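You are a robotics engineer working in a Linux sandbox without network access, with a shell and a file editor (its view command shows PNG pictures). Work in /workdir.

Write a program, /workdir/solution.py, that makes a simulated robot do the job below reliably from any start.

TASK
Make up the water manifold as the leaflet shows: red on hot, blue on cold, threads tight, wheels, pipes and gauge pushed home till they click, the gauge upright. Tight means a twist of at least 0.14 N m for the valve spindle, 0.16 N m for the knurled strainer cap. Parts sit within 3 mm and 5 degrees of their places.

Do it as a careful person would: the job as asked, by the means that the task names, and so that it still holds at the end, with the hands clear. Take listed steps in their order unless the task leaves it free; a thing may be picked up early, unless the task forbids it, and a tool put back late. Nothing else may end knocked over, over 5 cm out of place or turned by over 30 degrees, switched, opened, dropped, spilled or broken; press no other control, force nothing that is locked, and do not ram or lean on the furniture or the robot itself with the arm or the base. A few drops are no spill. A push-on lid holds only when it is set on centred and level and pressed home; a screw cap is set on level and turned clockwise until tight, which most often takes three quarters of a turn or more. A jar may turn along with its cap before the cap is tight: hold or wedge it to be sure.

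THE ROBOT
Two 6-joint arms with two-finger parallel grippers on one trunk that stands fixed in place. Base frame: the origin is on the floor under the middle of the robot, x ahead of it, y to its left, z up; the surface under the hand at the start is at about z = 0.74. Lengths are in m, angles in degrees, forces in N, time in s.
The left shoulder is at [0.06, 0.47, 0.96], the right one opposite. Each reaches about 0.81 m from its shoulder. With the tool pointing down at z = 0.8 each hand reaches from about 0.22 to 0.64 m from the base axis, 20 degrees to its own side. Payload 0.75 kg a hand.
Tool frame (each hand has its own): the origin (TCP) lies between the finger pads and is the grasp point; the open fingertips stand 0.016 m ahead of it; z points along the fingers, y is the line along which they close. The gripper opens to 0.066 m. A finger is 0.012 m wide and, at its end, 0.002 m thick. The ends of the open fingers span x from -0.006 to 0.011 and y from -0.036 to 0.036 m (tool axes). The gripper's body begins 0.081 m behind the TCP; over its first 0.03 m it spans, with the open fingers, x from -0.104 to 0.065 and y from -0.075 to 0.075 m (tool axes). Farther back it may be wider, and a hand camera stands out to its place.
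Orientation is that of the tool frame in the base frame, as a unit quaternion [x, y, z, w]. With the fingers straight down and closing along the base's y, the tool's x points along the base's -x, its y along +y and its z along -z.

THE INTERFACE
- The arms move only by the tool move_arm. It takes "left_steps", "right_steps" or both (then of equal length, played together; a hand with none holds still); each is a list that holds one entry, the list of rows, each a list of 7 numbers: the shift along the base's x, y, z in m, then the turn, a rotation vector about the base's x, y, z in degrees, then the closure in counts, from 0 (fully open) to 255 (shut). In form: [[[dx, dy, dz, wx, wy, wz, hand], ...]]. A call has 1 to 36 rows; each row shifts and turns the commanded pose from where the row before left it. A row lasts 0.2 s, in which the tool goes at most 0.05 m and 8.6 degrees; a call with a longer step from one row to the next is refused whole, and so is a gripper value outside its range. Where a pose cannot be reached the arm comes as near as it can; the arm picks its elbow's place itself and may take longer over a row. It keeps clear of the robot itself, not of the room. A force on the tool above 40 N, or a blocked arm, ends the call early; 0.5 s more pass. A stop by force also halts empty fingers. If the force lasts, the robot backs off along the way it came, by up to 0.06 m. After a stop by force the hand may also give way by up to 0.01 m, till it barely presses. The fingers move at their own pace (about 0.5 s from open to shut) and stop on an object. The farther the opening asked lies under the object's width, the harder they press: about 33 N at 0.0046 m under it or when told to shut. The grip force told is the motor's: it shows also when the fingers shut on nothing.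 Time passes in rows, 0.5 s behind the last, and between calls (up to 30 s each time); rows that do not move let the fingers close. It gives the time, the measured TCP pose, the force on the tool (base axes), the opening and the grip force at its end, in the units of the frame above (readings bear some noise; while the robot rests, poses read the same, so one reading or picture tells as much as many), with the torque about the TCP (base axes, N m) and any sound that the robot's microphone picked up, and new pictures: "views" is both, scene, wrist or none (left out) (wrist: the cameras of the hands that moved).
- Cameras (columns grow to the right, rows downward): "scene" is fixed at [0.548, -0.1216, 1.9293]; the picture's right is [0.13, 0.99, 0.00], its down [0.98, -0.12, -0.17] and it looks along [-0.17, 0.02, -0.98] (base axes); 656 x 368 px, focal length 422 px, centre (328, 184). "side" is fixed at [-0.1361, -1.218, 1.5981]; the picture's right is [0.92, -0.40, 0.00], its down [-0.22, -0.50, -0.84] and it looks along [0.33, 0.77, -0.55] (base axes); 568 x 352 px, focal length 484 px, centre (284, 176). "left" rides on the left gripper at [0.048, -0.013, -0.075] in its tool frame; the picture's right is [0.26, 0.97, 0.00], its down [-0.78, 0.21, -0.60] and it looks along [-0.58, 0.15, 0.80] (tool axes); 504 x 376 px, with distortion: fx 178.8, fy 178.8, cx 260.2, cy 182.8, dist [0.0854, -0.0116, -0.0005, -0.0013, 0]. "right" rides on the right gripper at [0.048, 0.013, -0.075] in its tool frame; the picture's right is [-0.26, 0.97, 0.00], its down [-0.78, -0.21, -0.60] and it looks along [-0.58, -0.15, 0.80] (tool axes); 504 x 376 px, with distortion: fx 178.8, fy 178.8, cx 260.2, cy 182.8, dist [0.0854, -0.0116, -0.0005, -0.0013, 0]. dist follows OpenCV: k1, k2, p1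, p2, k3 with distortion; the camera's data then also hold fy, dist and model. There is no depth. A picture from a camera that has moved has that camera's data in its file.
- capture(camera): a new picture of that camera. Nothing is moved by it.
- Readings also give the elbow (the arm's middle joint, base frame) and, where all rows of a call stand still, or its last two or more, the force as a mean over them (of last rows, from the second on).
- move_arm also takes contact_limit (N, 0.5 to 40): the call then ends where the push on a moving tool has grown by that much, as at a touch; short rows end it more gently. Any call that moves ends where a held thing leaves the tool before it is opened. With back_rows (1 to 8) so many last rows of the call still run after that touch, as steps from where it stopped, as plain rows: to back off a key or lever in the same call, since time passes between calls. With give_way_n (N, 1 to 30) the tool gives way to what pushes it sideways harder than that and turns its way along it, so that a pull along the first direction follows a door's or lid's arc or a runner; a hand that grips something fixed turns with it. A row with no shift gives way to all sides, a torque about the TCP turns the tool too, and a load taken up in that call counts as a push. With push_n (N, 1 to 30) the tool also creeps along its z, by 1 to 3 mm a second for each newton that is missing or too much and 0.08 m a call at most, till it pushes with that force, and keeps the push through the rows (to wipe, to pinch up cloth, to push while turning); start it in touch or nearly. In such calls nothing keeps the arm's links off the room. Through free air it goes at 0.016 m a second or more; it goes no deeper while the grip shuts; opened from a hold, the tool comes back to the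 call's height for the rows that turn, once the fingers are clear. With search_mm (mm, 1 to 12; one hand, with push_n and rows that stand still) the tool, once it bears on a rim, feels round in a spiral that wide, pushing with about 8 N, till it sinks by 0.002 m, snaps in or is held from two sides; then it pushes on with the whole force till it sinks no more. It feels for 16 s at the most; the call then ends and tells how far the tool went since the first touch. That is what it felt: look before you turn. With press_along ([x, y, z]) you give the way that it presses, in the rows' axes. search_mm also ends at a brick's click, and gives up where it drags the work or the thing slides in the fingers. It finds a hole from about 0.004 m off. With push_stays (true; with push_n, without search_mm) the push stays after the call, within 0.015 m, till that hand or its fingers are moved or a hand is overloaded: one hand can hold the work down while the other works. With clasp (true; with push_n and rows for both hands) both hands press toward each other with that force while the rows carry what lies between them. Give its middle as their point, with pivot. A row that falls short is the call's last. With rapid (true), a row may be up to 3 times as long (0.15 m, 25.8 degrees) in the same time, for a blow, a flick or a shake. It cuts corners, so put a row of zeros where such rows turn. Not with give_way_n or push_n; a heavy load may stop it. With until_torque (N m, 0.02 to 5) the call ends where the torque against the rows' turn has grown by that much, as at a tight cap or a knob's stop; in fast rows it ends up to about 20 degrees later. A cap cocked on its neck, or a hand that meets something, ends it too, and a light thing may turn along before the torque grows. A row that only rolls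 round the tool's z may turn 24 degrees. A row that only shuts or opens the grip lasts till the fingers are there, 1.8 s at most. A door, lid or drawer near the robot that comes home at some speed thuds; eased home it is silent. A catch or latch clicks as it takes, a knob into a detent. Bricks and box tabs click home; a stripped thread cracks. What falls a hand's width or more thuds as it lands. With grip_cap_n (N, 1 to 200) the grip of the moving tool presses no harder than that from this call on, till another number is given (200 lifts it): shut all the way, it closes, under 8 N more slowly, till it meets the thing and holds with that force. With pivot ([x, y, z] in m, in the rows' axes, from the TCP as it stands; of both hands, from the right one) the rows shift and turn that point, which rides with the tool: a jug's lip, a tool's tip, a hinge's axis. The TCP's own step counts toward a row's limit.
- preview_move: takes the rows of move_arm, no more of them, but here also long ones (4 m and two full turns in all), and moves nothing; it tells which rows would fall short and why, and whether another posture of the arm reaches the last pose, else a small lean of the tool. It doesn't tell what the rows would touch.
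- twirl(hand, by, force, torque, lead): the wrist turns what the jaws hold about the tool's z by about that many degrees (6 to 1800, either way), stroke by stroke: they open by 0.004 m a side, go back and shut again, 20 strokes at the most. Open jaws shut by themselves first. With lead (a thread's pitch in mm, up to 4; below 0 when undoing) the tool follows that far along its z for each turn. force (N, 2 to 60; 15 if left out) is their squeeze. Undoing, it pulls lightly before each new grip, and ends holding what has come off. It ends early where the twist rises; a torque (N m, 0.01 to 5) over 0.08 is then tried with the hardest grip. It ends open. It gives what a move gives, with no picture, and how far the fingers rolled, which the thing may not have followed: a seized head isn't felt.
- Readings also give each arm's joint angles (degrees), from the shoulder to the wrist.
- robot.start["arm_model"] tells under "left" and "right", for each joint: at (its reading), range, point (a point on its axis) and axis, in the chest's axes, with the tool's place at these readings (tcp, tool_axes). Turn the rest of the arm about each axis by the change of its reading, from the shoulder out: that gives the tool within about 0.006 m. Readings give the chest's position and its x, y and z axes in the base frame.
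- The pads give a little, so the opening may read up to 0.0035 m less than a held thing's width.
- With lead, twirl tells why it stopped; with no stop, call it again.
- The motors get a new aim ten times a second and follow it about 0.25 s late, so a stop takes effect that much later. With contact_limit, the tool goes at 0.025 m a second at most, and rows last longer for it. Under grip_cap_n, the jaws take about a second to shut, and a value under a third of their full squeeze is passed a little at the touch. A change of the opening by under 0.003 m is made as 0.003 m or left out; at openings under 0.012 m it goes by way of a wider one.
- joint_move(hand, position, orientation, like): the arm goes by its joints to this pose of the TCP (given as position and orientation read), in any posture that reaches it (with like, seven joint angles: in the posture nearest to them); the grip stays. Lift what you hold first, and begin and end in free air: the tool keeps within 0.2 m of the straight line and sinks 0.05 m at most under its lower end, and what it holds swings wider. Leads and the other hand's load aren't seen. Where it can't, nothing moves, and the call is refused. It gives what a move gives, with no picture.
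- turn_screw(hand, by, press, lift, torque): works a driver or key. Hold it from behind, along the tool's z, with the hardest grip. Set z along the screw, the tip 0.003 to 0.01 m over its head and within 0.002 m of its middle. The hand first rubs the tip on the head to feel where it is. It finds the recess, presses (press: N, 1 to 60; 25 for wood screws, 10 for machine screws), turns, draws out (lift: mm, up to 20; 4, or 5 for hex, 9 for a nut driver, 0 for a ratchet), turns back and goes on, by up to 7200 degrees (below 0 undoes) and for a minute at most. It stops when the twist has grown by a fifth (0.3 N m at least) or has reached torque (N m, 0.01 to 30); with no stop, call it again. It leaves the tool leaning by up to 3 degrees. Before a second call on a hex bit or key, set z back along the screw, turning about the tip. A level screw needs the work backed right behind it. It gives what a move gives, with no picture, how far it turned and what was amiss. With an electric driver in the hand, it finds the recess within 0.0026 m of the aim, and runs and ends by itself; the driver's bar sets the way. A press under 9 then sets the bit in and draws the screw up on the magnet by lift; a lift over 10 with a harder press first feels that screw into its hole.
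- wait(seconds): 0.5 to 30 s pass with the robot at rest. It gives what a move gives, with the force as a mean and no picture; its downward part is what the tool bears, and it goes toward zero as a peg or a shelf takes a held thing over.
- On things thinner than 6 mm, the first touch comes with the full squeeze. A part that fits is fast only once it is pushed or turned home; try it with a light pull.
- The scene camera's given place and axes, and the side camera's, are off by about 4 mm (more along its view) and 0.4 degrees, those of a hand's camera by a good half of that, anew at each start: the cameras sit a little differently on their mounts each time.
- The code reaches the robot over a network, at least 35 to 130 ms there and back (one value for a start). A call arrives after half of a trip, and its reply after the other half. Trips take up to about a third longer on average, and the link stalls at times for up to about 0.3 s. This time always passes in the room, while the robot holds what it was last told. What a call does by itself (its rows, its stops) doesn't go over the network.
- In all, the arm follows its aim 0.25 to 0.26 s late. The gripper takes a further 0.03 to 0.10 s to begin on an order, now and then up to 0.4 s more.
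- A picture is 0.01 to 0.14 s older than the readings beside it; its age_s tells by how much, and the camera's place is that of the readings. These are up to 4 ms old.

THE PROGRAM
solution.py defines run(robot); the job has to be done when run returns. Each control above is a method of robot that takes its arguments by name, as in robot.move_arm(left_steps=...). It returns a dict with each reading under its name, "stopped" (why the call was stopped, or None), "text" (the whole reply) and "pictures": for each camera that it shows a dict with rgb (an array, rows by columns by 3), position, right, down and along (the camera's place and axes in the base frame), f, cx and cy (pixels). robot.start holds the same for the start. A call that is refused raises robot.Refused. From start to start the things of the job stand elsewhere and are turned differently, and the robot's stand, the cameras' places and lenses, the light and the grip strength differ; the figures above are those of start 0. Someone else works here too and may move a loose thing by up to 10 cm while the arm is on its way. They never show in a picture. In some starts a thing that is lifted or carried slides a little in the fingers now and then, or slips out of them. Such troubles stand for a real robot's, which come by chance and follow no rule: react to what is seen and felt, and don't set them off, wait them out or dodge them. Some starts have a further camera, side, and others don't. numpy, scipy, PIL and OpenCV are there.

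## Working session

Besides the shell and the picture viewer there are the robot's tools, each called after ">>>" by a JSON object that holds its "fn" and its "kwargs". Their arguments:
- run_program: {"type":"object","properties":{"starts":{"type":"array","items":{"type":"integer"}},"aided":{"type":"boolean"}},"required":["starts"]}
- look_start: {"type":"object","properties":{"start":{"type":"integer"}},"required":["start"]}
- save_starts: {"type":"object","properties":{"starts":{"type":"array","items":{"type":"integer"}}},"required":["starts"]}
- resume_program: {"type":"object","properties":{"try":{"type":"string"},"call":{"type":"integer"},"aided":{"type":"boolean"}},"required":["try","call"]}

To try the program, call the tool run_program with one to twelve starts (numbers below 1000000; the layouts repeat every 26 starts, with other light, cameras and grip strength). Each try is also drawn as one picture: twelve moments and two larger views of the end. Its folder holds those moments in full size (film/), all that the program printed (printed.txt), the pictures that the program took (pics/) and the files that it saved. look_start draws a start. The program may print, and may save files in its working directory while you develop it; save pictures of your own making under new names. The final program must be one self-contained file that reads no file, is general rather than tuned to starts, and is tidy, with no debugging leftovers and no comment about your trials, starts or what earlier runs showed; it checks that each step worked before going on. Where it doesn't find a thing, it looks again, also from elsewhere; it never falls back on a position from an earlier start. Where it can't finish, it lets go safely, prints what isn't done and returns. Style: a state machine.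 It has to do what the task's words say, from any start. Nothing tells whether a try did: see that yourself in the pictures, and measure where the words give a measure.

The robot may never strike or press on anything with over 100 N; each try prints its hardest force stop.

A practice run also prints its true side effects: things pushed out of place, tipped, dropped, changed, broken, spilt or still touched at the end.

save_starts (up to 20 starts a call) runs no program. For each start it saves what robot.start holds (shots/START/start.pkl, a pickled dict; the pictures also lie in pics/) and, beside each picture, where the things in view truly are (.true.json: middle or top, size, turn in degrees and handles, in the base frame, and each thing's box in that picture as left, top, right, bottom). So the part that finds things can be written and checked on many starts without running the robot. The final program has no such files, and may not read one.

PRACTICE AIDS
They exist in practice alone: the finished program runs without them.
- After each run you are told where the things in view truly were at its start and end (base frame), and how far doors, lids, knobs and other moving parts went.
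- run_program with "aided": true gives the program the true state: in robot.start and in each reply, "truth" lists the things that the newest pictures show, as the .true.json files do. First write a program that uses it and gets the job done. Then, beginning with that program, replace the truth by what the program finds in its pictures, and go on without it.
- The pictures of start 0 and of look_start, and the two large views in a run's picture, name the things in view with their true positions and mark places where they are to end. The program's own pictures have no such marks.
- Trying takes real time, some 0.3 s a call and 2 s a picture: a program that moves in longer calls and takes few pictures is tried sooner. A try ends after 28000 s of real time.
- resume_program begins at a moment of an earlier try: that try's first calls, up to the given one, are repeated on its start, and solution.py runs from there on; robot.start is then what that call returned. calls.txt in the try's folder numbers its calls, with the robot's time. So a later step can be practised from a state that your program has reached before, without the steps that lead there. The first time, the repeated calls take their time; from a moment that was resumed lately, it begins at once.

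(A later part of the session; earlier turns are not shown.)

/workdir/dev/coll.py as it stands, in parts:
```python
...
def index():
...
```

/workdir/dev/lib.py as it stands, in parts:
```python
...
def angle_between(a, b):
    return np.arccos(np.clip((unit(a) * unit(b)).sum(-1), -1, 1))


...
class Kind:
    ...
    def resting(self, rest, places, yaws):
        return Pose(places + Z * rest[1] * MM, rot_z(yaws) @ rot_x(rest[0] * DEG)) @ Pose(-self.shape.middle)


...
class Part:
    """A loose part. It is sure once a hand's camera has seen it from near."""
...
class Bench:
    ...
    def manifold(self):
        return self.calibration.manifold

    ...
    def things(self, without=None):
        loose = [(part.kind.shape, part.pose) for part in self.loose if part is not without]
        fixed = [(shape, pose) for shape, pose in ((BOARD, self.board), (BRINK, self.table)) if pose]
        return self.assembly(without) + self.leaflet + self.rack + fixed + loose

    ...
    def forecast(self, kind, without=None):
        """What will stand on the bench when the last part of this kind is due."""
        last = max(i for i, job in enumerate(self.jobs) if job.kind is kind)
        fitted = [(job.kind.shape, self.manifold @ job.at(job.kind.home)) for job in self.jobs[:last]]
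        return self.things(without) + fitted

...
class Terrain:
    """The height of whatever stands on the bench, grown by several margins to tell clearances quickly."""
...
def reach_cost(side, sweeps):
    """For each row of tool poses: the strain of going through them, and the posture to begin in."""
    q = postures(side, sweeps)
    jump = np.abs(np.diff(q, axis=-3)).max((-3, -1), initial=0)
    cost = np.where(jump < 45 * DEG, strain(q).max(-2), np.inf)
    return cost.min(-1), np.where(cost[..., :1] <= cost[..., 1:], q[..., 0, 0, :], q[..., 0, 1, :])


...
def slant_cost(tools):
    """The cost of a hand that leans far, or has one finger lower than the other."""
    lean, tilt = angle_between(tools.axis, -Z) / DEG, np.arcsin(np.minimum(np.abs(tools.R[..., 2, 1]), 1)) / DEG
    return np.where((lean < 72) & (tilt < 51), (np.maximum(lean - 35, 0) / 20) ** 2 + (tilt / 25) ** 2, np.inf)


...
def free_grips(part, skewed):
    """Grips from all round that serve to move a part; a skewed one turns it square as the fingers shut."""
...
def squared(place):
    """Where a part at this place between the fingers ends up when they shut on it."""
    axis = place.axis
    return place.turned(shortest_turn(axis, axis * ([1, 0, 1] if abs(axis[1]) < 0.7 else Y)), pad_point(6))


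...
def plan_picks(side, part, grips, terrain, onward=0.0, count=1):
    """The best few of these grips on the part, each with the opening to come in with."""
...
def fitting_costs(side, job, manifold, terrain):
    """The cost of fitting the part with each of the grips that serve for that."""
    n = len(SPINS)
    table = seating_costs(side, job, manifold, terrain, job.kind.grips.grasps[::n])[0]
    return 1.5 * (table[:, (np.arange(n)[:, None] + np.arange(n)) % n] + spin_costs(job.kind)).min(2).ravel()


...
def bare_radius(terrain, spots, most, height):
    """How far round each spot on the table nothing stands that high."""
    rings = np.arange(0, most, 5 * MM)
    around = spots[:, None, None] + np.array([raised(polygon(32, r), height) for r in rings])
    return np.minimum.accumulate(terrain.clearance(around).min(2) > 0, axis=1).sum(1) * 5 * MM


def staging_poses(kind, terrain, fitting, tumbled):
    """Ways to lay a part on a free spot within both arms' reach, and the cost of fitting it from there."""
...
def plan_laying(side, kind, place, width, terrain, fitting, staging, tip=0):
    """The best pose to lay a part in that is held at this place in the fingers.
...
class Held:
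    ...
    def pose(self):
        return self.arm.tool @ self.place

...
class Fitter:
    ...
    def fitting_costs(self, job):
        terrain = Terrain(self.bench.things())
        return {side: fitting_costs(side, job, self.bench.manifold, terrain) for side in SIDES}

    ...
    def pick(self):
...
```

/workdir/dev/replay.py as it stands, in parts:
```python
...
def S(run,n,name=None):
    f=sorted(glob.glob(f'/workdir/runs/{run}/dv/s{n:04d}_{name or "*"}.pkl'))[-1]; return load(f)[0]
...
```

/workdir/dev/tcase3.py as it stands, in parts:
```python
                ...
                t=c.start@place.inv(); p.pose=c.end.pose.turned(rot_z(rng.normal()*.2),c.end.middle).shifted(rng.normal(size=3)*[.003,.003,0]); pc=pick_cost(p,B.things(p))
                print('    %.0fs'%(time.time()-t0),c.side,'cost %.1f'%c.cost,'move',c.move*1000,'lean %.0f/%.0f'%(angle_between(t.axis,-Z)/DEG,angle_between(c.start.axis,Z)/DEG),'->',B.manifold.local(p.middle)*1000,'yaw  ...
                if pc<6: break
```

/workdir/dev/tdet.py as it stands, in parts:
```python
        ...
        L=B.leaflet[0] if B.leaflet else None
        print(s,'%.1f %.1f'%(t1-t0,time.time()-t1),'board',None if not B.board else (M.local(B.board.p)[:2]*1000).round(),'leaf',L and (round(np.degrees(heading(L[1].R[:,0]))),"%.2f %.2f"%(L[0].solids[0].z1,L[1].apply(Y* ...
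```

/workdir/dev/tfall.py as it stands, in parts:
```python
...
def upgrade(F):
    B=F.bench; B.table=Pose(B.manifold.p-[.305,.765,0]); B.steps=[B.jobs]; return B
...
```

```bash
cd /workdir && cat src/m8_hands.py
```

```text
# ---------------------------------------------------------------- handling

TURNING_GRIP = {SPINDLES: 16, CAPS: 18, GAUGES: 200}
TIGHT_TWIST = 0.25
FLATS, CAMMED = 23.9 * MM, 1.2 * MM


class Held:
    """A part between an arm's fingers."""

    def __init__(self, arm, kind, pose):
        self.arm, self.kind, self.width = arm, kind, arm.opening
        self.place = self.gripped = squared(arm.tool.inv() @ pose)
        self.stood, self.tumbled = pose.axis[2] > 0.9, is_tumbled(kind, pose)
        self.seen = False
        self.troubles = 0

    @property
    def pose(self):
        return self.arm.tool @ self.place

    @property
    def gone(self):
        return self.arm.opening < 0.5 * self.width

    def tool_for(self, pose):
        return pose @ self.place.inv()


class Hands:
    """The two arms with their cameras. One works while the other stays parked."""

    def __init__(self, robot):
        self.robot = robot
        self.arms = {side: Arm(robot, side) for side in SIDES}
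        self.arm = self.held = self.bench = None
        self.scene_error = Pose()

    def overhead(self):
        picture = self.robot.capture(camera='scene')['pictures']['scene']
        return View(picture, self.scene_error @ given_pose(picture))

    def look(self):
        picture = self.robot.capture(camera=self.arm.side)['pictures'][self.arm.side]
        view = self.bench.calibration.view(self.arm, picture)
        view.carried = [(self.held.kind.shape, self.held.pose)] if self.held else []
        return view

    @property
    def load(self):
        return self.held.place.apply(self.held.kind.shape.corners) if self.held else np.zeros((0, 3))

    def travel(self, side, q, opening=None):
        if self.arm and self.arm.side != side:
            self.park()
        arm = self.arm = self.arms[side]
        if q is None:
            raise Trouble(f'a pose is out of the reach of the {side} arm')
        if opening is not None and opening < arm.opening - 1 * MM:
            arm.grip(opening)
        for station in route(side, arm.q + arm.offset, q, Terrain(self.bench.things()), arm.opening, self.load):
            arm.swing(station - arm.offset)
        if opening is not None and opening > arm.opening + 1 * MM:
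            arm.grip(opening)

    def park(self):
        if self.arm:
            self.travel(self.arm.side, parking(self.arm.side))
            self.arm = None

    def view_of(self, target, slant, used):
        """A close view of the target from a place other than the used ones, to which it is added."""
        handicaps = {side: 1.5 * (arm is not self.arm) for side, arm in self.arms.items()
                     if arm is self.arm or not self.held}
        plan = plan_view(target, slant, Terrain(self.bench.things()), handicaps, used, self.load)
        if not plan:
            return None
        self.travel(plan.side, plan.q, None if self.held else MAX_OPENING)
        view = self.look()
        used.append(view.pose.p)
        return view

    def rise(self, height):
        arm = self.arm
        goal = arm.tool.shifted(way_back(arm.tool) * height)
        if arm.solve(goal) is None:
            goal = forward(arm.side, arm.q + arm.offset - np.array([0, height / 0.5, 0, 0, 0, 0]))
        arm.go(goal)

    def seize(self, kind, pose, tool, width):
        """Comes down on a part and shuts the fingers on it."""
        arm = self.arm
        arm.arrive(tool, way_back(tool))
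        arm.grip(0, grip_cap_n=kind.squeeze)
        if abs(arm.opening - width) > 4.5 * MM:
            raise Trouble(f'the fingers did not close on the {kind.name} as they should')
        self.held = Held(arm, kind, pose)

    def release(self):
        """Stops pressing, opens the fingers and lifts them clear."""
        arm, self.held = self.arm, None
        arm.relax()
        arm.grip(widened(arm.opening, 12 * MM))
        self.rise(0.05)

    def check_hold(self):
        """Looks how the part lies in the fingers now. Where they hide it, it is taken to lie as before."""
        held, view = self.held, self.look()
        if held.gone:
            raise Trouble(f'the {held.kind.name} has slipped out of the fingers')
        fit = find_held(view, held.kind, held.pose, self.bench.assembly())
        held.seen = fit.score > 0.3
        if held.seen:
            pose, gripped = fit.pose, self.arm.tool @ held.gripped
            if held.stood and norm(pose.p - gripped.p) < 4.5 * MM:
                pose = steadied(pose, gripped, held.kind.shape, view.pose.p)
            held.place = self.arm.tool.inv() @ pose
        return view

    def align(self, job):
        """The job's seat, and the tool pose that puts the held part straight onto its mouth."""
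        held, view = self.held, self.check_hold()
        if not held.seen:
            raise Trouble(f'the {held.kind.name} is not seen in the fingers')
        others = self.bench.assembly(job)[1:] + [(held.kind.shape, held.pose)]
        seat = self.bench.calibration.locate(view, others) @ job.seat
        return seat, held.tool_for(Pose(seat.p, shortest_turn(held.pose.axis, seat.axis) @ held.pose.R))

    def sink(self, mouth, axis, depth, least, most):
        """Presses the held part in from the tool pose at its mouth, harder only while it does not yield."""
        arm, force, clicks = self.arm, least, self.arm.clicks
        reached = (mouth.p - arm.tool.p) @ axis
        while reached < depth and force <= most and arm.clicks == clicks:
            arm.press([mouth.shifted(-axis * (reached + 1.5 * MM))] * 2, -axis * force, self.held.place.p)
            before, reached = reached, (mouth.p - arm.tool.p) @ axis
            force += 3 * (reached - before < 1.5 * MM)
        return reached

    def offer(self, job, nudge):
        """Sets the held part lightly into its seat from just above, this far off where the picture puts it."""
        seat, mouth = self.align(job)
        across = unit(np.cross(seat.axis, np.cross(mouth.R[:, 1], seat.axis)))
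        mouth = mouth.shifted(np.c_[np.cross(across, seat.axis), across] @ nudge)
        self.arm.go(mouth.shifted(seat.axis * 3 * MM), step=0.008)
        self.arm.follow([mouth.shifted(seat.axis * height * MM) for height in (2, 0, -1.5)], gain=0)
        self.sink(mouth, seat.axis, job.kind.entry + 1 * MM, 2, 11)

    def straddle(self, job, spans):
        """Sets the open fingers round a seated part, ready to turn it; gives the strokes' plan and centre."""
        collar, bench = Z * COLLAR[job.kind], self.bench
        centre = (bench.manifold @ job.pose).apply(collar)
        plan = plan_strokes(centre, job.kind.waist.width + 1.5 * MM, Terrain(bench.things(job)), spans)
        if not plan:
            raise Trouble(f'there is no room to turn the {job.name}')
        above = stroke_tools(centre + Z * 0.04, plan.start, plan.lean, plan.roll)
        self.travel(plan.side, inverse(plan.side, above, plan.q), plan.opening)
        centre = (bench.calibration.locate(self.look(), bench.assembly()[1:]) @ job.pose).apply(collar)
        self.arm.arrive(stroke_tools(centre, plan.start, plan.lean, plan.roll), Z)
        return plan, centre

    def stroke(self, kind, plan, centre):
        """Grips and turns along the planned arc till the part resists; gives the angle and whether it did."""
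        arm, angle = self.arm, 0.0
        arm.grip(0, grip_cap_n=TURNING_GRIP[kind])
        if abs(arm.opening - kind.waist.width) > 4.5 * MM:
            raise Trouble(f'the fingers did not close on the {kind.name} as they should')
        narrowest = arm.opening
        cornered = kind is SPINDLES and narrowest > FLATS + 0.5 * MM
        count = int(np.ceil(abs(plan.span) / ((16 if cornered else 31) * DEG)))
        for angles in np.linspace(0, plan.span, 4 * count + 1)[1:].reshape(count, 4):
            arm.press(list(stroke_tools(centre, plan.start - angles, plan.lean, plan.roll)), -3 * Z, pad_point())
            angle, narrowest = angles[-1], min(narrowest, arm.opening)
            twist = -arm.torque @ arm.tool.axis / np.cos(plan.lean)
            if twist > TIGHT_TWIST or (kind is SPINDLES and arm.opening - narrowest > CAMMED):
                return angle, True
        return angle, False

    def unwind(self, plan, centre, angle):
        """Takes the open fingers back to where the arc begins."""
        angles = np.linspace(angle, 0, int(abs(angle) / (7.5 * DEG)) + 2)[1:]
        self.arm.follow(list(stroke_tools(centre, plan.start - np.r_[angles, 0], plan.lean, plan.roll)))
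```

```bash
cd /workdir && cat src/m9_states.py
```

```text
# ---------------------------------------------------------------- the state machine

MOST_EFFORT, MOST_RESCUES, MOST_SHOVES = 20, 10, 30
AWKWARD = 9
NUDGES = np.array([[0, 0], [0, 0], [1.5, 0], [-1.5, 0], [0, 0], [0, 1.5], [0, -1.5], [3, 0], [-3, 0],
                   [1.5, 1.5], [-1.5, -1.5], [1.5, -1.5], [-1.5, 1.5]]) * MM
SWEEP = lattice([0.33, 0.47, 0.62], np.arange(-0.58, 0.5, 0.15), [TABLE_Z + 0.015])


class Fitter:
    """Each state is a method that does one step, checks it and gives the next state."""

    def __init__(self, robot):
        self.robot, self.hands = robot, Hands(robot)
        self.bench = self.job = self.fitting = self.plan = self.part = self.awkward = self.mouth = self.failed = None
        self.last_place = STAGE
        self.unswept = []
        self.mishaps = self.shoves = 0
        self.rescues = Counter()

    def run(self):
        state = self.set_up
        while state:
            state = self.step(state)
        undone = [job.name for job in self.bench.jobs if not job.done] if self.bench else ['the manifold was not found']
        print('Not done: ' + ', '.join(undone) if undone else 'The manifold is made up.')

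    def step(self, state):
        try:
            return state()
        except (Trouble, self.robot.Refused) as trouble:
            print(f'{state.__name__}: {trouble}')
            self.failed, self.mishaps = state, self.mishaps + 1
            return self.recover if self.mishaps < 40 else self.finish if state != self.finish else None

    # Getting to know the bench

    def set_up(self):
        hands = self.hands
        for arm in hands.arms.values():
            arm.swing(parking(arm.side))
        view = hands.overhead()
        manifold = find_manifold(view)
        if not manifold:
            raise Trouble('the manifold is not in the overhead picture')
        self.bench = hands.bench = Bench(Calibration(hands.arms, manifold))
        self.bench.leaflet = find_leaflet(view, manifold)
        return self.calibrate

    def calibrate(self):
        hands, calibration = self.hands, self.bench.calibration
        for side in SIDES:
            postures_left = calibration_postures(side, calibration.manifold, Terrain(self.bench.things()), 12)
            while postures_left and calibration.seen_count(side) < 7:
                hands.travel(side, postures_left.pop(0), MAX_OPENING)
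                calibration.sight(hands.look())
            if calibration.seen_count(side) < 3:
                raise Trouble(f'the {side} camera does not make out the manifold')
        hands.scene_error = calibration.manifold @ calibration.first.inv()
        return self.survey

    def survey(self):
        """Takes stock from overhead."""
        hands, bench = self.hands, self.bench
        hands.park()
        view = hands.overhead()
        bench.table = bench.table or find_table(view, bench.manifold)
        bench.board = bench.board or find_board(view, bench.manifold)
        bench.note(Search(view, bench).parts(bench.wanted(), 0.15, self.fallen))
        self.unswept = sorted(SWEEP, key=lambda place: norm(place - self.last_place))
        return self.scout

    @property
    def fallen(self):
        """Once the work has begun, a part that is missed may have tumbled."""
        return self.bench.missing() if self.job else ()

    def observe(self, view):
        """Brings the loose parts up to date with what a hand's camera shows."""
        bench, search, eye = self.bench, Search(view, self.bench), view.pose.p
        found = search.parts(bench.wanted(), 0.25, self.fallen)
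        for part in [part for part in bench.loose if search.plain(part)]:
            if part.sure and not any(seen.kind is part.kind and norm(seen.middle - part.middle) < 12 * MM
                                     for seen in found):
                bench.loose.remove(part)
            elif not part.sure and all(norm(eye - old) > 0.03 for old in part.looked_from):
                part.looked_from.append(eye)
        bench.note(found)

    def scout(self):
        """Looks closely at the likeliest places, then at all others, till every part is surely found."""
        bench, missing = self.bench, self.bench.missing()
        leads = [part for part in bench.loose if not part.sure
                 and len(part.looked_from) < (2 if part.kind in missing else part.score > 0.45)]
        if leads:
            lead = max(leads, key=lambda part: part.score - 0.2 * len(part.looked_from))
            view = self.hands.view_of(lead.middle, 25, lead.looked_from)
            if not view:
                bench.loose.remove(lead)
        elif missing and self.unswept:
            view = self.hands.view_of(self.unswept.pop(0), 20, [])
        else:
            bench.loose = [part for part in bench.loose if part.sure]
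            bench.rack = bench.rack or [(CRADLE, Pose([*part.pose.p[:2], TABLE_Z + 14 * MM], part.pose.R))
                                        for part in bench.loose if part.kind.shape is PIPE]
            return self.choose
        if view:
            self.observe(view)
        return self.scout

    # Fetching a part

    def choose(self):
        """Takes up the leaflet's next step and plans how to fetch a part for it.

        A part that later steps would shut in is fetched first, and laid ready if it is not yet due.
        """
        bench = self.bench
        jobs = [job for step in bench.steps for job in sorted(step, key=lambda job: job.effort // 4)
                if not job.done and job.effort < MOST_EFFORT]
        job = self.job = next((job for job in jobs if not job.after or job.after.done), None)
        if not job:
            return self.finish
        if job.pose:
            return self.inspect
        for kind, first in {later.kind: later for later in reversed(jobs) if not later.pose}.items():
            for part in bench.candidates(kind):
                if self.rescues[kind] < MOST_RESCUES and gets_shut_in(bench, part):
                    self.rescues[kind] += 1
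                    if self.plan_for(first, [part]):
                        return self.close_in
        job.effort += 1
        if self.plan_for(job, bench.candidates(job.kind)):
            return self.close_in
        print(f'choose: no {job.kind.name} can be taken')
        job.effort += 3
        bench.loose = [part for part in bench.loose if part.kind is not job.kind]
        return self.survey

    def plan_for(self, job, parts):
        """Plans to fetch one of the parts for the job or, where all lie awkwardly, a pipe to shove one with."""
        bench, due = self.bench, job is self.job
        if due and job.kind is GAUGES:
            self.orient_gauge()
        self.fitting, self.awkward = self.fitting_costs(job), None
        self.plan = plan_fetch(bench, parts, self.fitting, due)
        for part in parts:
            if self.plan.cost > AWKWARD + 6 and self.shoves < MOST_SHOVES and pick_cost(part, bench.things(part)) > AWKWARD:
                pipes = [pipe for kind in PIPES.values() for pipe in bench.candidates(kind) if pipe is not part]
                costs = stick_costs(bench, part)
                plan = plan_fetch(bench, pipes, costs) if min(map(np.min, costs.values())) < 40 else None
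                if plan:
                    self.plan, self.fitting, self.awkward = plan, costs, part
                    break
        return self.plan

    def fitting_costs(self, job):
        terrain = Terrain(self.bench.things())
        return {side: fitting_costs(side, job, self.bench.manifold, terrain) for side in SIDES}

    def orient_gauge(self):
        for part in self.bench.loose:
            used = []
            while part.kind is GAUGES and not is_tumbled(GAUGES, part.pose) and len(used) < 3:
                view = self.hands.view_of(part.pose.apply(Z * 45 * MM), 10, used)
                if not view:
                    break
                seen = Search(view, self.bench).refine(GAUGES, part.pose, 6 * MM, [0])
                dial = read_dial(view, seen.pose) if seen.sure else None
                if dial:
                    part.pose = dial
                if dial or not seen.sure:
                    break

    def close_in(self):
        """Brings the hand over the chosen part and sees that it lies as planned."""
        hands, bench, plan = self.hands, self.bench, self.plan
        planned, self.last_place = plan.part, plan.part.middle
        hands.travel(plan.side, plan.q, plan.opening)
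        self.observe(hands.look())
        self.part = bench.lying_near(planned, 8 * MM)
        if self.part and angle_between(self.part.pose.axis, planned.pose.axis) > 12 * DEG:
            self.part = None
        bench.loose = [part for part in bench.loose if part.sure or part is self.part]
        if not self.part:
            print(f'close_in: the {planned.kind.name} is not where it was')
            return self.survey if bench.missing() else self.choose
        tool = self.as_planned(self.part.pose) @ plan.grasp
        if (Terrain(bench.things(self.part)).slack(tool, plan.opening) < LEAST_SLACK - 1.6 * MM).any():
            return self.choose
        self.part.failed_grips.append(tool.R)
        hands.arm.go(tool.shifted(way_back(tool) * 0.025))
        return self.pick

    def as_planned(self, pose):
        """The part's pose with the spin about its axis that the plan reckoned with."""
        planned = self.plan.part.pose
        return Pose(pose.p, shortest_turn(planned.axis, pose.axis) @ planned.R)

    def pick(self):
        hands, plan, part = self.hands, self.plan, self.part
        near = Search(hands.look(), self.bench).refine(part.kind, part.pose, 3 * MM, [0])
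        seen = near.pose if near.score > 0.3 else part.pose
        pose = self.as_planned(seen)
        self.bench.loose.remove(part)
        self.bench.loose.append(Part(part.kind, seen, part.score, False, part.failed_grips))
        hands.seize(part.kind, seen if len(part.kind.spins) > 1 else pose, pose @ plan.grasp, plan.width)
        hands.rise(0.04)
        hands.check_hold()
        self.bench.loose.pop()
        if not plan.direct or not hands.held.seen:
            return self.lay
        return self.shove if self.awkward else self.insert

    def shove(self):
        """Shoves the part that lies awkwardly along the bench, with the held pipe as a stick, till it lies well."""
        hands, bench, held = self.hands, self.bench, self.hands.held
        near = [part for part in bench.loose if part.sure and part.kind is self.awkward.kind
                and norm(part.middle - self.awkward.middle) < 0.06]
        cost, part = max(((pick_cost(part, bench.things(part)), part) for part in near),
                         key=lambda pair: pair[0], default=(0, None))
        plan = Choice()
        if cost > AWKWARD - 1 and self.shoves < MOST_SHOVES:
            terrain = Terrain(bench.things(part))
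            plan = plan_shove(held.arm.side, held.place, shoves(part, terrain), terrain, Terrain(bench.things()))
        self.shoves += 1
        if plan.cost >= cost:
            self.fitting = self.fitting_costs(next(job for job in bench.jobs if job.kind is held.kind and not job.pose))
            return self.lay
        hands.travel(plan.side, plan.q)
        seen = Search(hands.check_hold(), bench).refine(part.kind, part.pose, 6 * MM, [0])
        tool = held.tool_for(plan.start.shifted((seen.middle - part.middle) * (seen.score > 0.4)))
        held.arm.go(tool.shifted(Z * 0.015))
        held.arm.arrive(tool, Z, 2 * MM)
        bench.loose.remove(part)
        bench.loose.append(plan.end)
        way = [plan.move * t for t in np.linspace(0, 1, 13)[1:]] + [0.9 * plan.move + Z * h for h in (0, 0.015, 0.035)]
        held.arm.follow([tool.shifted(shift) for shift in way], gain=0)
        self.awkward, used = plan.end, []
        while len(used) < 3 and part.kind in bench.missing():
            view = hands.view_of(plan.end.middle, 15, used)
            if not view:
                break
            self.observe(view)
        if part.kind not in bench.missing():
            bench.loose = [part for part in bench.loose if part.sure]
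        return self.shove

    def lay(self):
        """Sets the held part down where it can be taken with a better grip."""
        hands, bench, held = self.hands, self.bench, self.hands.held
        kind, terrain = held.kind, Terrain(bench.forecast(held.kind))
        staging, plan = staging_poses(kind, terrain, self.fitting, held.tumbled), Choice()
        for tip in (0, 8, -8, 20, -20, 40, -40, 70, -70):
            if plan.cost > (tip / 8) ** 2 + 20:
                plan = cheapest([plan, plan_laying(held.arm.side, kind, held.place, held.width, terrain, self.fitting,
                                                   staging, tip)])
        if not plan:
            raise Trouble(f'there is no place to lay the {kind.name}')
        hands.travel(plan.side, plan.q)
        self.observe(hands.check_hold())
        bench.loose = [part for part in bench.loose if part.sure or part.score > SURE]
        if Terrain(bench.things()).clearance(plan.pose.apply(kind.shape.corners) + Z * 5 * MM).min() < 0:
            raise Trouble(f'the place for the {kind.name} is taken')
        bench.loose.append(Part(kind, plan.pose, 1.0, False))
        tool = held.tool_for(plan.let_go)
        held.arm.go(tool.shifted(way_back(tool) * 0.015))
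        held.arm.arrive(tool.shifted(Z * 2 * MM), Z, 2 * MM)
        held.arm.press([tool] * 2, -1.5 * Z, pad_point())
        hands.release()
        self.last_place = plan.pose.p
        return self.scout

    # Fitting it

    def insert(self):
        """Brings the held part over its seat and sets it in as deep as it goes without a thread or a click."""
        hands, bench, job, held = self.hands, self.bench, self.job, self.hands.held
        arm, kind = held.arm, job.kind
        cost, q = seating_costs(arm.side, job, bench.manifold, Terrain(bench.things()), held.place.inv()[None])
        cost = cost[0] + spin_costs(kind)
        if not np.isfinite(cost.min()):
            return self.lay
        hands.travel(arm.side, q[0, cost.argmin()])
        for height in (12, 5):
            seat, mouth = hands.align(job)
            arm.go(mouth.shifted(seat.axis * height * MM), step=0.008)
        clicks = arm.clicks
        for nudge in NUDGES:
            hands.offer(job, nudge)
            for harder in (True, False):
                seat, self.mouth = hands.align(job)
                inside = seat.inv() @ held.pose
                depth = -inside.p[2] if norm(inside.p[:2]) < 6 * MM else 0
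                job.locked = kind.fixing == 'click' and arm.clicks > clicks
                if job.locked or depth > kind.entry - 2 * MM:
                    job.pose = job.at(depth, heading(inside.R[:, 0]))
                    return self.push if kind.fixing == 'click' else self.let_go
                if not harder or depth < 3 * MM:
                    break
                hands.sink(self.mouth, seat.axis, kind.entry + 1 * MM, 8, 20)
            arm.go(arm.tool.shifted(seat.axis * (5 * MM - inside.p[2])), step=0.005)
        raise Trouble(f'the {job.name} does not go in')

    def let_go(self):
        self.hands.release()
        return self.screw if self.job.kind.fixing == 'thread' else self.inspect

    def push(self):
        """Presses the part home, till it clicks if it is one that does."""
        hands, job = self.hands, self.job
        clicks, axis = hands.arm.clicks, (self.bench.manifold @ job.seat).axis
        try:
            if not job.locked:
                hands.sink(self.mouth, axis, job.kind.home + 8 * MM, 5, 29 if job.kind.fixing else 14)
        finally:
            job.locked = job.locked or hands.arm.clicks > clicks
        if job.locked:
            job.pose = job.at(job.kind.home, heading((job.seat.inv() @ job.pose).R[:, 0]))
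        return self.let_go

    def regrip(self):
        """Takes hold of a part that stands in its seat but is not home."""
        hands, bench, job = self.hands, self.bench, self.job
        part, terrain = Part(job.kind, bench.manifold @ job.pose, 1.0, True), Terrain(bench.things(job))
        plan = plan_direct(part, terrain, dict.fromkeys(SIDES, 0))
        if not plan:
            raise Trouble(f'there is no room to take hold of the {job.name}')
        hands.travel(plan.side, plan.q, plan.opening)
        manifold = bench.calibration.locate(hands.look(), bench.assembly()[1:])
        pose, seat = manifold @ job.pose, manifold @ job.seat
        tool = pose @ plan.grasp
        hands.arm.go(tool.shifted(way_back(tool) * 0.025))
        hands.seize(job.kind, pose, tool, plan.width)
        self.mouth = hands.arm.tool.shifted(seat.p - pose.p)
        return self.push

    def screw(self):
        """Turns the part stroke by stroke till it has resisted in two grips running."""
        hands, job, kind = self.hands, self.job, self.job.kind
        plan, centre = hands.straddle(job, (180, 120, 60))
        depth = -(job.seat.inv() @ job.pose).p[2]
        turned, resisted = 0.0, 0
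        while resisted < 2 and turned < 5 * 2 * np.pi:
            angle, tight = hands.stroke(kind, plan, centre)
            hands.arm.grip(plan.opening)
            turned, resisted = turned + angle, resisted + 1 if tight else 0
            sunk = np.clip(kind.home - depth, 0, PITCH * angle / (2 * np.pi))
            depth, centre = depth + sunk, centre - Z * sunk
            job.pose = job.at(depth)
            if resisted < 2:
                hands.unwind(plan, centre, angle)
        job.locked = resisted == 2
        hands.rise(0.045)
        return self.inspect

    def twist(self):
        """Turns the gauge in its seat till its dial stands upright."""
        hands, job = self.hands, self.job
        askew = wrap(heading(job.pose.R[:, 0]) - DIAL_UPRIGHT) / DEG
        plan, centre = hands.straddle(job, [np.clip(askew + 3 * np.sign(askew), -90, 90)])
        arm = hands.arm
        arm.grip(0, grip_cap_n=200)
        angles = np.linspace(0, plan.span, int(abs(plan.span) / (4 * DEG)) + 2)[1:]
        arm.press(list(stroke_tools(centre, plan.start - angles, plan.lean, plan.roll)), -3 * Z, pad_point())
        hands.release()
        return self.inspect

    def inspect(self):
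        """Looks whether the part stands home in its seat."""
        hands, bench, job, kind = self.hands, self.bench, self.job, self.job.kind
        job.effort += 2
        used, pose = [], None
        while not pose and len(used) < 3:
            target = (bench.manifold @ job.pose).apply(kind.waist.centre)
            view = hands.view_of(target, 25 if kind is GAUGES else 55, used)
            if not view:
                break
            manifold = bench.calibration.locate(view, bench.assembly()[1:])
            others = [(shape, manifold @ bench.manifold.inv() @ at) for shape, at in bench.assembly(job)]
            fit = find_seated(view, job, manifold, others)
            if fit.score > 0.4:
                pose = read_dial(view, fit.pose) if kind is GAUGES else fit.pose
        if not pose:
            print(f'inspect: the {job.name} is not in its seat')
            job.pose, job.locked = None, False
            return self.survey
        inside = (manifold @ job.seat).inv() @ pose
        depth, spin = -inside.p[2], heading(inside.R[:, 0])
        job.pose = job.at(depth, spin)
        if job.effort >= MOST_EFFORT:
            return self.choose
        if (kind.fixing and not job.locked) or depth < kind.home - (5 if kind.shape is PIPE else 3) * MM:
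            job.locked = False
            return self.screw if kind.fixing == 'thread' else self.regrip
        if kind is GAUGES and abs(wrap(spin - DIAL_UPRIGHT)) > 2.5 * DEG:
            return self.twist
        job.pose, job.done = job.at(kind.home, spin), True
        print(f'{job.name}: done')
        return self.choose

    # When a step fails, and at the end

    def recover(self):
        """Gets the hand free after a failed step and decides where to take the work up again."""
        hands, job, held = self.hands, self.job, self.hands.held
        if not self.bench:
            return self.set_up
        if held and not held.gone and not job.pose and held.troubles < 4:
            held.troubles += 1
            seat = self.bench.manifold @ job.seat
            inside = seat.local(held.pose.p)
            if norm(inside[:2]) < 8 * MM and inside[2] < 10 * MM:
                hands.arm.go(hands.arm.tool.shifted(seat.axis * (15 * MM - inside[2])), step=0.005)
            else:
                hands.rise(0.02)
            return self.insert if self.failed == self.insert and held.troubles == 1 else self.lay
        if hands.arm:
            self.last_place = hands.arm.tool.p
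            hands.release()
        if min(map(self.bench.calibration.seen_count, SIDES)) < 3:
            return self.calibrate
        return self.inspect if job and job.pose and not job.done else self.survey

    def finish(self):
        if self.hands.held:
            self.hands.release()
        self.hands.park()


def run(robot):
    Fitter(robot).run()
```

```bash
cd /workdir && cat dev/tfall.py dev/harness.py exp/full.py exp/e14.py dev/lg.py dev/ed.py
```

```text
"""offline: how are tumbled parts planned for?"""
from replay import *
import sys
rng=np.random.default_rng(0)
def upgrade(F):
    B=F.bench; B.table=Pose(B.manifold.p-[.305,.765,0]); B.steps=[B.jobs]; return B
if __name__=='__main__':
  for run,n in (('030_start15',202),('030_start18',273)):
    for kind,tilt,h in [(WHEELS['red'],180,11),(WHEELS['red'],90,18),(GAUGES,180,22.5),(GAUGES,53.5,17.7),(GAUGES,90,24.8),(STRAINERS,90,11.5),(CAPS,90,19.7),(SPINDLES,0,23),(PIPES['red'],90,10)]:
      for rep in range(2):
        F=S(run,n,'choose'); B=upgrade(F); job=next(j for j in B.jobs if j.kind is kind)
        k=B.jobs.index(job)
        for j in B.jobs[:k]:
            j.pose=j.at(j.kind.home); j.done=True; B.loose.remove(next(p for p in B.loose if p.kind is j.kind))
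        B.loose=[p for p in B.loose if p.kind is not kind]; T=Terrain(B.things())
        while True:
            spot=B.manifold.p+[rng.uniform(-.25,-.08),rng.uniform(-.4,.1),0]
            if bare_radius(T,spot[None],.07,.001)[0]>=.06: break
        part=Part(kind,kind.resting((tilt,h),spot,rng.uniform(0,6.3)),1,True); B.loose.append(part); fit=F.fitting_costs(job); line='%s %s:'%(kind.name,tilt); t0=time.time()
        for it in range(5):
            c=plan_fetch(B,[part],fit)
            if not c: line+=' none'; break
            line+=' %s %.1f %s'%(c.side,c.cost,'direct' if c.direct else 'lay')
            if c.direct: break
            B.loose.remove(part); T=Terrain(B.forecast(kind)); st=staging_poses(kind,T,fit,is_tumbled(kind,part.pose)); plan=Choice()
            for tip in (0, 8, -8, 20, -20, 40, -40, 70, -70):
                if plan.cost > (tip / 8) ** 2 + 20: plan=cheapest([plan,plan_laying(c.side,kind,squared(c.grasp.inv()),c.width,T,fit,st,tip)])
            if not plan: line+=' nolay'; break
            line+='(%.1f tilt %.0f/%.0f)'%(plan.cost,angle_between(plan.pose.axis,Z)/DEG,angle_between(plan.let_go.axis,Z)/DEG); part=Part(kind,plan.pose,1,True); B.loose.append(part)
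        print(line,'%.0fs'%(time.time()-t0),flush=True)
"""Development wrapper: logs, records and checkpoints the state machine."""
import pickle, time, sys, os, io, builtins
import lib
from truthy import *
np.set_printoptions(precision=1,suppress=True,linewidth=200)
KINDS=[SPINDLES,*WHEELS.values(),STRAINERS,CAPS,GAUGES,*PIPES.values()]
SHAPES=[MANIFOLD,BOARD,CRADLE,SPINDLE,WHEEL,STRAINER,CAP,GAUGE,PIPE]
def kind_of(t):
    n=t['name']; c=n.split()[0]
    return SPINDLES if 'spindle' in n else WHEELS[c] if 'wheel' in n else PIPES[c] if 'pipe' in n else STRAINERS if 'mesh' in n else CAPS if 'cap' in n else GAUGES if 'gauge' in n else None
KNOWN=('t:','left_','right_','chest','left joints','right joints','stops so far','truth')
class Rec:
    def __init__(s,robot,n=0): s._r=robot; s.start=robot.start; s.Refused=robot.Refused; s.n=n; s.truth=[]; s.t=0
    def __getattr__(s,name):
        def call(**k):
            try: r=getattr(s._r,name)(**k)
            except s.Refused as e: log('  refused',name,str(e)[:150]); raise
            s.n+=1; s.t=r.get('t',s.t)
            if name=='capture': s.truth=r.get('truth') or []
            ex=[l[:200] for l in r['text'].split('\n') if not l.startswith(KNOWN)] if name!='capture' else []
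            if ex or r.get('stopped'): log('  !',s.n,name,r.get('stopped') or '',*ex)
            return r
        return call
class P(pickle.Pickler):
    def persistent_id(s,o):
        if isinstance(o,Rec): return 'robot'
        for i,k in enumerate(KINDS+SHAPES):
            if o is k: return i
class U(pickle.Unpickler):
    robot=None
    def persistent_load(s,i): return s.robot if i=='robot' else (KINDS+SHAPES)[i]
def dump(o,f):
    with open(f,'wb') as h: P(h).dump(o)
def load(f,robot=None):
    u=U(open(f,'rb')); u.robot=robot; return u.load()
LOG=None
def log(*a):
    global LOG
    LOG=LOG or open('log.txt','w'); builtins.print(*a,file=LOG,flush=True)
def say(*a): log('>>',*a); builtins.print(*a,flush=True) if 'done' not in str(a[0])[-5:] else None
def wrapm(owner,name,after):
    f=getattr(owner,name)
    def g(*a,**k):
        r=f(*a,**k); after(r,*a,**k); return r
    g.__name__=name; setattr(owner,name,g)
def install(F):
    R=F.robot; lib.print=say; os.makedirs('dv',exist_ok=True)
    def near(kind,p):
        ts=[t for t in R.truth if kind_of(t) is kind]
        return min(ts,key=lambda t:norm(np.array(t['centre'])-p)) if ts else None
    def err(kind,pose):
        m=pose.apply(kind.shape.middle); t=near(kind,m)
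        return '' if not t else 'err %s tilt %d yaw %d'%((m-t['centre'])*1000,t['tilt'],t['yaw'])
    def keep(v,h):
        b=h.bench; d=dict(v.__dict__); d.pop('image'); d['rgb']=cv2.imencode('.png',v.rgb)[1]
        dump(dict(view=d,truth=R.truth,state=F.statename,job=F.job,held=h.held and (h.held.kind,h.held.pose),bench=b and {k:x for k,x in b.__dict__.items() if k!='calibration'},manifold=b and b.manifold),'dv/v%04d.pkl'%R.n)
    wrapm(Hands,'look',keep); wrapm(Hands,'overhead',keep)
    wrapm(Calibration,'sight',lambda r,c,v:log('  sight',R.n,v.source[0],r and (round(r.score,2),r.count)))
    wrapm(Calibration,'locate',lambda r,c,v,o:log('  locate',R.n,'FAIL' if r is c.manifold else (r.apply(c.manifold.local(v.tool.p))-v.tool.p)*1000))
    wrapm(Search,'parts',lambda r,s,*a:log('  parts',R.n,*['%s%s%.2f%s'%(p.kind.name.split()[-1][:2],'*' if p.sure else '',p.score,'' if not R.truth else (lambda t:'?' if not t or norm(p.middle-t['centre'])>.012 else 'F' if angle_between(p.pose.axis,truth_pose(t).axis)>.3 else '')(near(p.kind,p.middle))) for p in r]))
    wrapm(lib,'find_held',lambda r,v,k,e,o:log('  held',R.n,'%.2f'%r.score,r.count,v.tool.R.T@(r.pose.p-e.p)*1000,v.tool.R.T@to_vector(r.pose.R@e.R.T)/DEG,err(k,r.pose)))
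    wrapm(lib,'find_seated',lambda r,v,j,m,o:log('  seated',R.n,'%.2f'%r.score,r.count,r.pose and (m@j.seat).local(r.pose.p)*1000,r.pose and err(j.kind,r.pose)))
    wrapm(lib,'read_dial',lambda r,v,p:log('  dial',R.n,r and round(heading(r.R[:,0])/DEG,1),err(GAUGES,p)))
    wrapm(Hands,'align',lambda r,h,j:log('  in seat',r[0].local(h.held.pose.p)*1000,'tilt %.1f'%(angle_between(r[0].axis,h.held.pose.axis)/DEG)))
    wrapm(Hands,'seize',lambda r,h,k,p,t,w:log('  seize',R.n,'open %.1f'%(h.arm.opening*1000),(h.arm.tool.p-t.p)*1000,err(k,p)))
    wrapm(Hands,'sink',lambda r,h,*a:log('  sink',R.n,'%.1f'%(r*1000),*TRACE) or TRACE.clear())
    wrapm(Hands,'stroke',lambda r,h,*a:log('  stroke',R.n,round(r[0]/DEG),r[1],*TRACE) or TRACE.clear())
    TRACE=[]
    def pressed(r,a,path,f,p):
        d=(a.tool.p-path[-1].p)*1000
        TRACE.append('F%.0f:%.1f/%.0f'%(norm(f),a.tool.p@unit(f)*1000%100,-np.array(a.reply[a.side+'_ft_force'])@unit(f)) if len(path)==2 else '%.1f/%.2f/%.1f'%(a.opening*1000,-a.torque@a.tool.axis,norm(d)))
    wrapm(Arm,'press',pressed)
    def brief(c):
        return 'none' if not c else '%s %.1f q%s'%(c.side,c.cost,np.round(c.q/DEG).astype(int))
    def fetched(c,b,parts,f,d=True):
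        t=c and c.part.pose@c.grasp
        log('  fetch',parts[0].kind.name if parts else 'nothing',brief(c),*(() if not c else ('direct' if c.direct else 'lay',(b.manifold.local(c.part.middle)*1000).round(),'tilt%.0f w%.0f skew%.0f lean%.0f'%(angle_between(c.part.pose.axis,Z)/DEG,c.width*1000,90-angle_between(c.grasp.R[:,1],Z)/DEG,angle_between(t.axis,-Z)/DEG))))
    wrapm(lib,'plan_shove',lambda c,*a:c and log('  fetch','shove',brief(c),(c.move[:2]*1000).round(),'to',(F.bench.manifold.local(c.end.middle)*1000).round()))
    wrapm(lib,'plan_laying',lambda c,*a:c and F.statename=='lay' and log('  fetch','laying',brief(c),'tip',a[7:],'tilt%.0f'%(angle_between(c.pose.axis,Z)/DEG)))
    wrapm(lib,'plan_fetch',fetched)
    wrapm(lib,'plan_strokes',lambda c,*a:log('  strokes',brief(c),c and (round(c.lean/DEG),round(c.span/DEG))))
def drive(robot,checkpoint=None,stop=None,patch=None):
    if checkpoint:
        R=Rec(robot); F,name,R.n=load(checkpoint,R); state=getattr(F,name)
    else:
        R=Rec(robot); F=Fitter(R); state=F.set_up
    install(F); t0=time.time()
    if patch: state=patch(F) or state
    while state:
        F.statename=state.__name__
        if F.statename not in ('scout',): dump((F,F.statename,R.n),'dv/s%04d_%s.pkl'%(R.n,F.statename))
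        log('[%d t%.0f real%.0f cpu%.0f]'%(R.n,R.t,time.time()-t0,time.process_time()),F.statename,F.job.name if F.job else '')
        if stop and stop(F): break
        state=F.step(state)
    say('undone',[j.name for j in F.bench.jobs if not j.done],'calls',R.n,'real %.0f'%(time.time()-t0),'cpu %.0f'%time.process_time())
    return F
import os
os.environ['OMP_NUM_THREADS']=os.environ['OPENBLAS_NUM_THREADS']='1'
from harness import *
def run(robot): drive(robot,stop=lambda F:F.mishaps>8)
import os
os.environ['OMP_NUM_THREADS']=os.environ['OPENBLAS_NUM_THREADS']='1'
from harness import *
import traceback
def run(robot):
    def stop(F):
        return F.mishaps>5 or F.robot.n>520 or (F.statename=='close_in' and F.plan.direct and not F.awkward)
    F=drive(robot,stop=stop)
    R,H,B=F.robot,F.hands,F.bench
    rng=np.random.default_rng(int(abs(B.manifold.p[1])*1e5))
    log('>> DROPS')
    try:
        if H.held: H.release()
        dropped=[]
        for kind in [GAUGES,STRAINERS,CAPS,WHEELS['red'],WHEELS['blue'],SPINDLES,PIPES['red']]:
            try:
                job=F.job=next(j for j in B.jobs if j.kind is kind)
                F.fitting,F.awkward=F.fitting_costs(job),None
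                F.plan=plan_fetch(B,B.candidates(kind),F.fitting)
                if not F.plan: continue
                F.statename='close_in'
                if F.close_in()!=F.pick: continue
                F.statename='pick'; F.pick(); arm=H.arm
                if rng.random()<.6:
                    goal=arm.tool.shifted(Z*rng.uniform(.02,.06)+rng.uniform(.1,.5)*((B.manifold@job.seat).p-arm.tool.p)*[1,1,0])
                    q=arm.solve(goal)
                    if q is not None: H.travel(arm.side,q+arm.offset)
                log('>> drop',kind.name,H.held.pose.p*1000); dropped.append(kind)
                H.held=None; arm.grip(MAX_OPENING); H.rise(.03)
            except (Trouble,R.Refused) as e:
                log('>> trouble',e)
                if H.arm: H.release()
        F.statename='data'
        H.park(); H.overhead(); T=list(R.truth)
        for t in T:
            k=kind_of(t)
            if k: log('>> truth',t['name'],np.array(t['centre'])*1000,t['tilt'],t['yaw'])
        for t in T:
            k=kind_of(t)
            if k in dropped and not any(p.kind is k and norm(p.middle-t['centre'])<.006 for p in B.loose) and t['centre'][2]>.7:
                used=[]
                for slant in (22,35): H.view_of(np.array(t['centre']),slant,used)
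    except Exception: log(traceback.format_exc())
"""lg.py RUN [from to] : compact log"""
import sys,re
run=sys.argv[1]; a,b=(int(sys.argv[2]),int(sys.argv[3])) if len(sys.argv)>3 else (0,10**9)
n=0; line=''; L=open(f'/workdir/runs/{run}/log.txt').read().split('\n')
for i,l in enumerate(L):
    m=re.match(r'\[(\d+) t(\d+) real(\d+) cpu(\d+)\] (\w+) ?(.*)',l)
    if m: n=int(m[1])
    if not a<=n<=b: continue
    w=l.split()
    if m:
        if m[5] in('choose','survey','recover'): print(line); line=''
        line+=' [%s %s]'%(m[1],m[5]) if m[5]!='scout' else '.'
    elif not w: continue
    elif w[0]=='fetch': line+=' '+re.sub(r' +',' ',re.sub(r'q\[.*?\]','',l[8:]))
    elif w[0]=='strokes': line+=' '+re.sub(r' +',' ',re.sub(r'q\[.*?\]','',l[10:]))
    elif w[0]=='held': line+=' h'+w[2][1:]
    elif w[0]=='in' : line+=re.sub(r' +',' ',l[9:l.index(']')+1]).replace('[ ','[').strip() if i+1<len(L) and L[i+1].split()[:1] in (['sink'],['!']) or L[i-3].split()[:1]==['sink'] else ''
    elif w[0]=='sink': line+=' sink%s(%s)'%(w[2],w[-1].split(':')[0]+'/'+w[-1].split('/')[-1])
    elif w[0]=='stroke': line+=' T(%s)'%w[-1] if w[3]=='True' else '-'
    elif w[0]=='seated': line+=' seated '+w[2]+' '+(re.sub(r' +',' ',l[l.index('['):l.index(']')+1]) if '[' in l else '')
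    elif w[0]=='dial': line+=' dial %s/%s'%(w[2],w[-1])
    elif w[0]=='locate' and 'FAIL' in l: line+=' NOLOC'
    elif w[0]=='!': line+=' snap' if l.strip().endswith('heard: snap') and len(w)==5 else ' !'+l[4:150]
    elif w[0]=='refused': line+=' refused'
    elif w[0]=='>>': line+=' OK' if l.endswith(': done') else ' >>'+l[3:130]
print(line)
def sub(f,a,b,n=1):
    f='/workdir/'+f; s=open(f).read(); assert s.count(a)>=1,(f,a); assert n==0 or s.count(a)==n,(f,a,s.count(a)); open(f,'w').write(s.replace(a,b))
def between(f,a,b,new):
    f='/workdir/'+f; s=open(f).read(); i=s.index(a); j=s.index(b,i) if b else len(s); open(f,'w').write(s[:i]+new+s[j:])
M2,M3,M4,M5,M6,M7,M8,M9=['src/'+n+'.py' for n in 'm2_arm m3_shape m4_vision m5_parts m6_find m7_plan m8_hands m9_states'.split()]
```

```bash
cd /workdir && cat dev/replay.py && cat > dev/tfall2.py <<'E'
from replay import *
from tfall import upgrade
rng=np.random.default_rng(0)
for kind,tilt,h in [(WHEELS['red'],180,11),(GAUGES,180,22.5)]:
    F=S('030_start15',202,'choose'); B=upgrade(F); job=next(j for j in B.jobs if j.kind is kind)
    k=B.jobs.index(job)
    for j in B.jobs[:k]:
        j.pose=j.at(j.kind.home); j.done=True; B.loose.remove(next(p for p in B.loose if p.kind is j.kind))
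    B.loose=[p for p in B.loose if p.kind is not kind]; T=Terrain(B.things())
    while True:
        spot=B.manifold.p+[rng.uniform(-.25,-.08),rng.uniform(-.4,.1),0]
        if bare_radius(T,spot[None],.07,.001)[0]>=.06: break
    part=Part(kind,kind.resting((tilt,h),spot,rng.uniform(0,6.3)),1,True); B.loose.append(part); fit=F.fitting_costs(job)
    terrain=Terrain(B.things(part)); later=Terrain(B.forecast(kind,part))
    staging=poses,onward=staging_poses(kind,later,fit,True)
    print(kind.name,spot,onward.reshape(len(kind.rests),-1).min(1))
    def roughly(pick):
        tools = poses @ squared(pick.grasp.inv()).inv()
        return pick.cost + (reach_cost(pick.side, tools[:, None])[0] + slant_cost(tools) + onward).min()
    picks = [pick for grips in free_grips(part, False) for side in SIDES for pick in plan_picks(side, part, grips, terrain, count=40)]
    print(len(picks))
    for p in sorted(picks,key=roughly)[:12]:
        t=part.pose@p.grasp
        l=[plan_laying(p.side,kind,squared(p.grasp.inv()),p.width,later,fit,staging,tip).cost for tip in (0,20,-20)]
        print(p.side,'%.1f %.1f'%(p.cost,roughly(p)),'lean %.0f'%(angle_between(t.axis,-Z)/DEG),'roll %.0f'%(t.R[2,0]*100),np.round(l,1))
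E
cd dev && OMP_NUM_THREADS=1 python tfall2.py
```

```text
from harness import *
from recs import crop,grid
import glob,re
def V(run,n):
    d=load(f'/workdir/runs/{run}/dv/v{n:04d}.pkl'); v=View.__new__(View); v.__dict__.update(d['view']); v.rgb=cv2.imdecode(v.rgb,1); v.image=v.rgb.astype(np.float32)
    v.__dict__.setdefault('carried',[]); v.truth,v.state,v.job,v.held,v.n,v.run=d['truth'],d['state'],d['job'],d['held'],n,run
    if d['bench']:
        B=Bench.__new__(Bench); B.__dict__.update(d['bench']); B.calibration=Calibration({},d['manifold']); v.bench=B
    return v
def numbers(run): return sorted(int(f[-8:-4]) for f in glob.glob(f'/workdir/runs/{run}/dv/v*.pkl'))
def S(run,n,name=None):
    f=sorted(glob.glob(f'/workdir/runs/{run}/dv/s{n:04d}_{name or "*"}.pkl'))[-1]; return load(f)[0]
def draw(v,items,p=None,half=.045,size=400,text=''):
    im,pr=crop(v,items[0][1].apply(items[0][0].middle) if p is None else p,half,size)
    for (sh,po),col in zip(items,[(0,255,0),(255,0,255),(0,255,255),(255,255,0)]*9):
        for u in pr(po.apply(v.outline(sh,po,[it for it in items if it[1] is not po])[:,:3])): cv2.circle(im,tuple(np.round(u*8).astype(int).tolist()),7,col,-1,cv2.LINE_AA,3)
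    cv2.putText(im,text or '%s %d'%(v.run[-7:],v.n),(2,14),0,.45,(255,255,0)); return im
def insertions(run):
    """lists of views from the grasp to the first view inside the seat"""
    cur=[]
    for n in numbers(run):
        v=V(run,n)
        if v.held and v.state in('pick','insert'):
            if v.state=='pick': cur=[]
            cur.append(v)
        else:
            if len(cur)>3 and cur[-1].state=='insert': yield cur
            cur=[]
red wheel [ 0.38 -0.17  0.74] [0.36 0.86]
90
left 3.3 inf lean 50 roll -77 [inf inf inf]
left 4.5 inf lean 50 roll -77 [inf inf inf]
left 5.3 inf lean 40 roll -64 [inf inf inf]
left 8.1 inf lean 50 roll -77 [inf inf inf]
left 9.2 inf lean 40 roll 64 [inf inf inf]
right 0.6 inf lean 0 roll -0 [inf inf inf]
right 0.6 inf lean 0 roll -0 [inf inf inf]
right 0.6 inf lean 0 roll 0 [inf inf inf]
right 0.6 inf lean 0 roll 0 [inf inf inf]
right 0.6 inf lean 0 roll 0 [inf inf inf]
right 0.6 inf lean 0 roll 0 [inf inf inf]
right 0.6 inf lean 0 roll -0 [inf inf inf]
gauge [ 0.39 -0.03  0.74] [0.2  4.37 7.91]
159
left 1.1 inf lean 10 roll 17 [inf inf inf]
left 1.1 inf lean 10 roll -17 [inf inf inf]
left 1.1 inf lean 10 roll -17 [inf inf inf]
left 1.1 inf lean 20 roll -34 [inf inf inf]
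left 1.1 inf lean 20 roll -34 [inf inf inf]
left 1.1 inf lean 20 roll 34 [inf inf inf]
left 1.1 inf lean 20 roll 34 [inf inf inf]
left 1.1 inf lean 20 roll -34 [inf inf inf]
left 1.1 inf lean 20 roll -34 [inf inf inf]
left 1.1 inf lean 20 roll 34 [inf inf inf]
left 1.1 inf lean 20 roll -34 [inf inf inf]
left 1.1 inf lean 20 roll -34 [inf inf inf]
```

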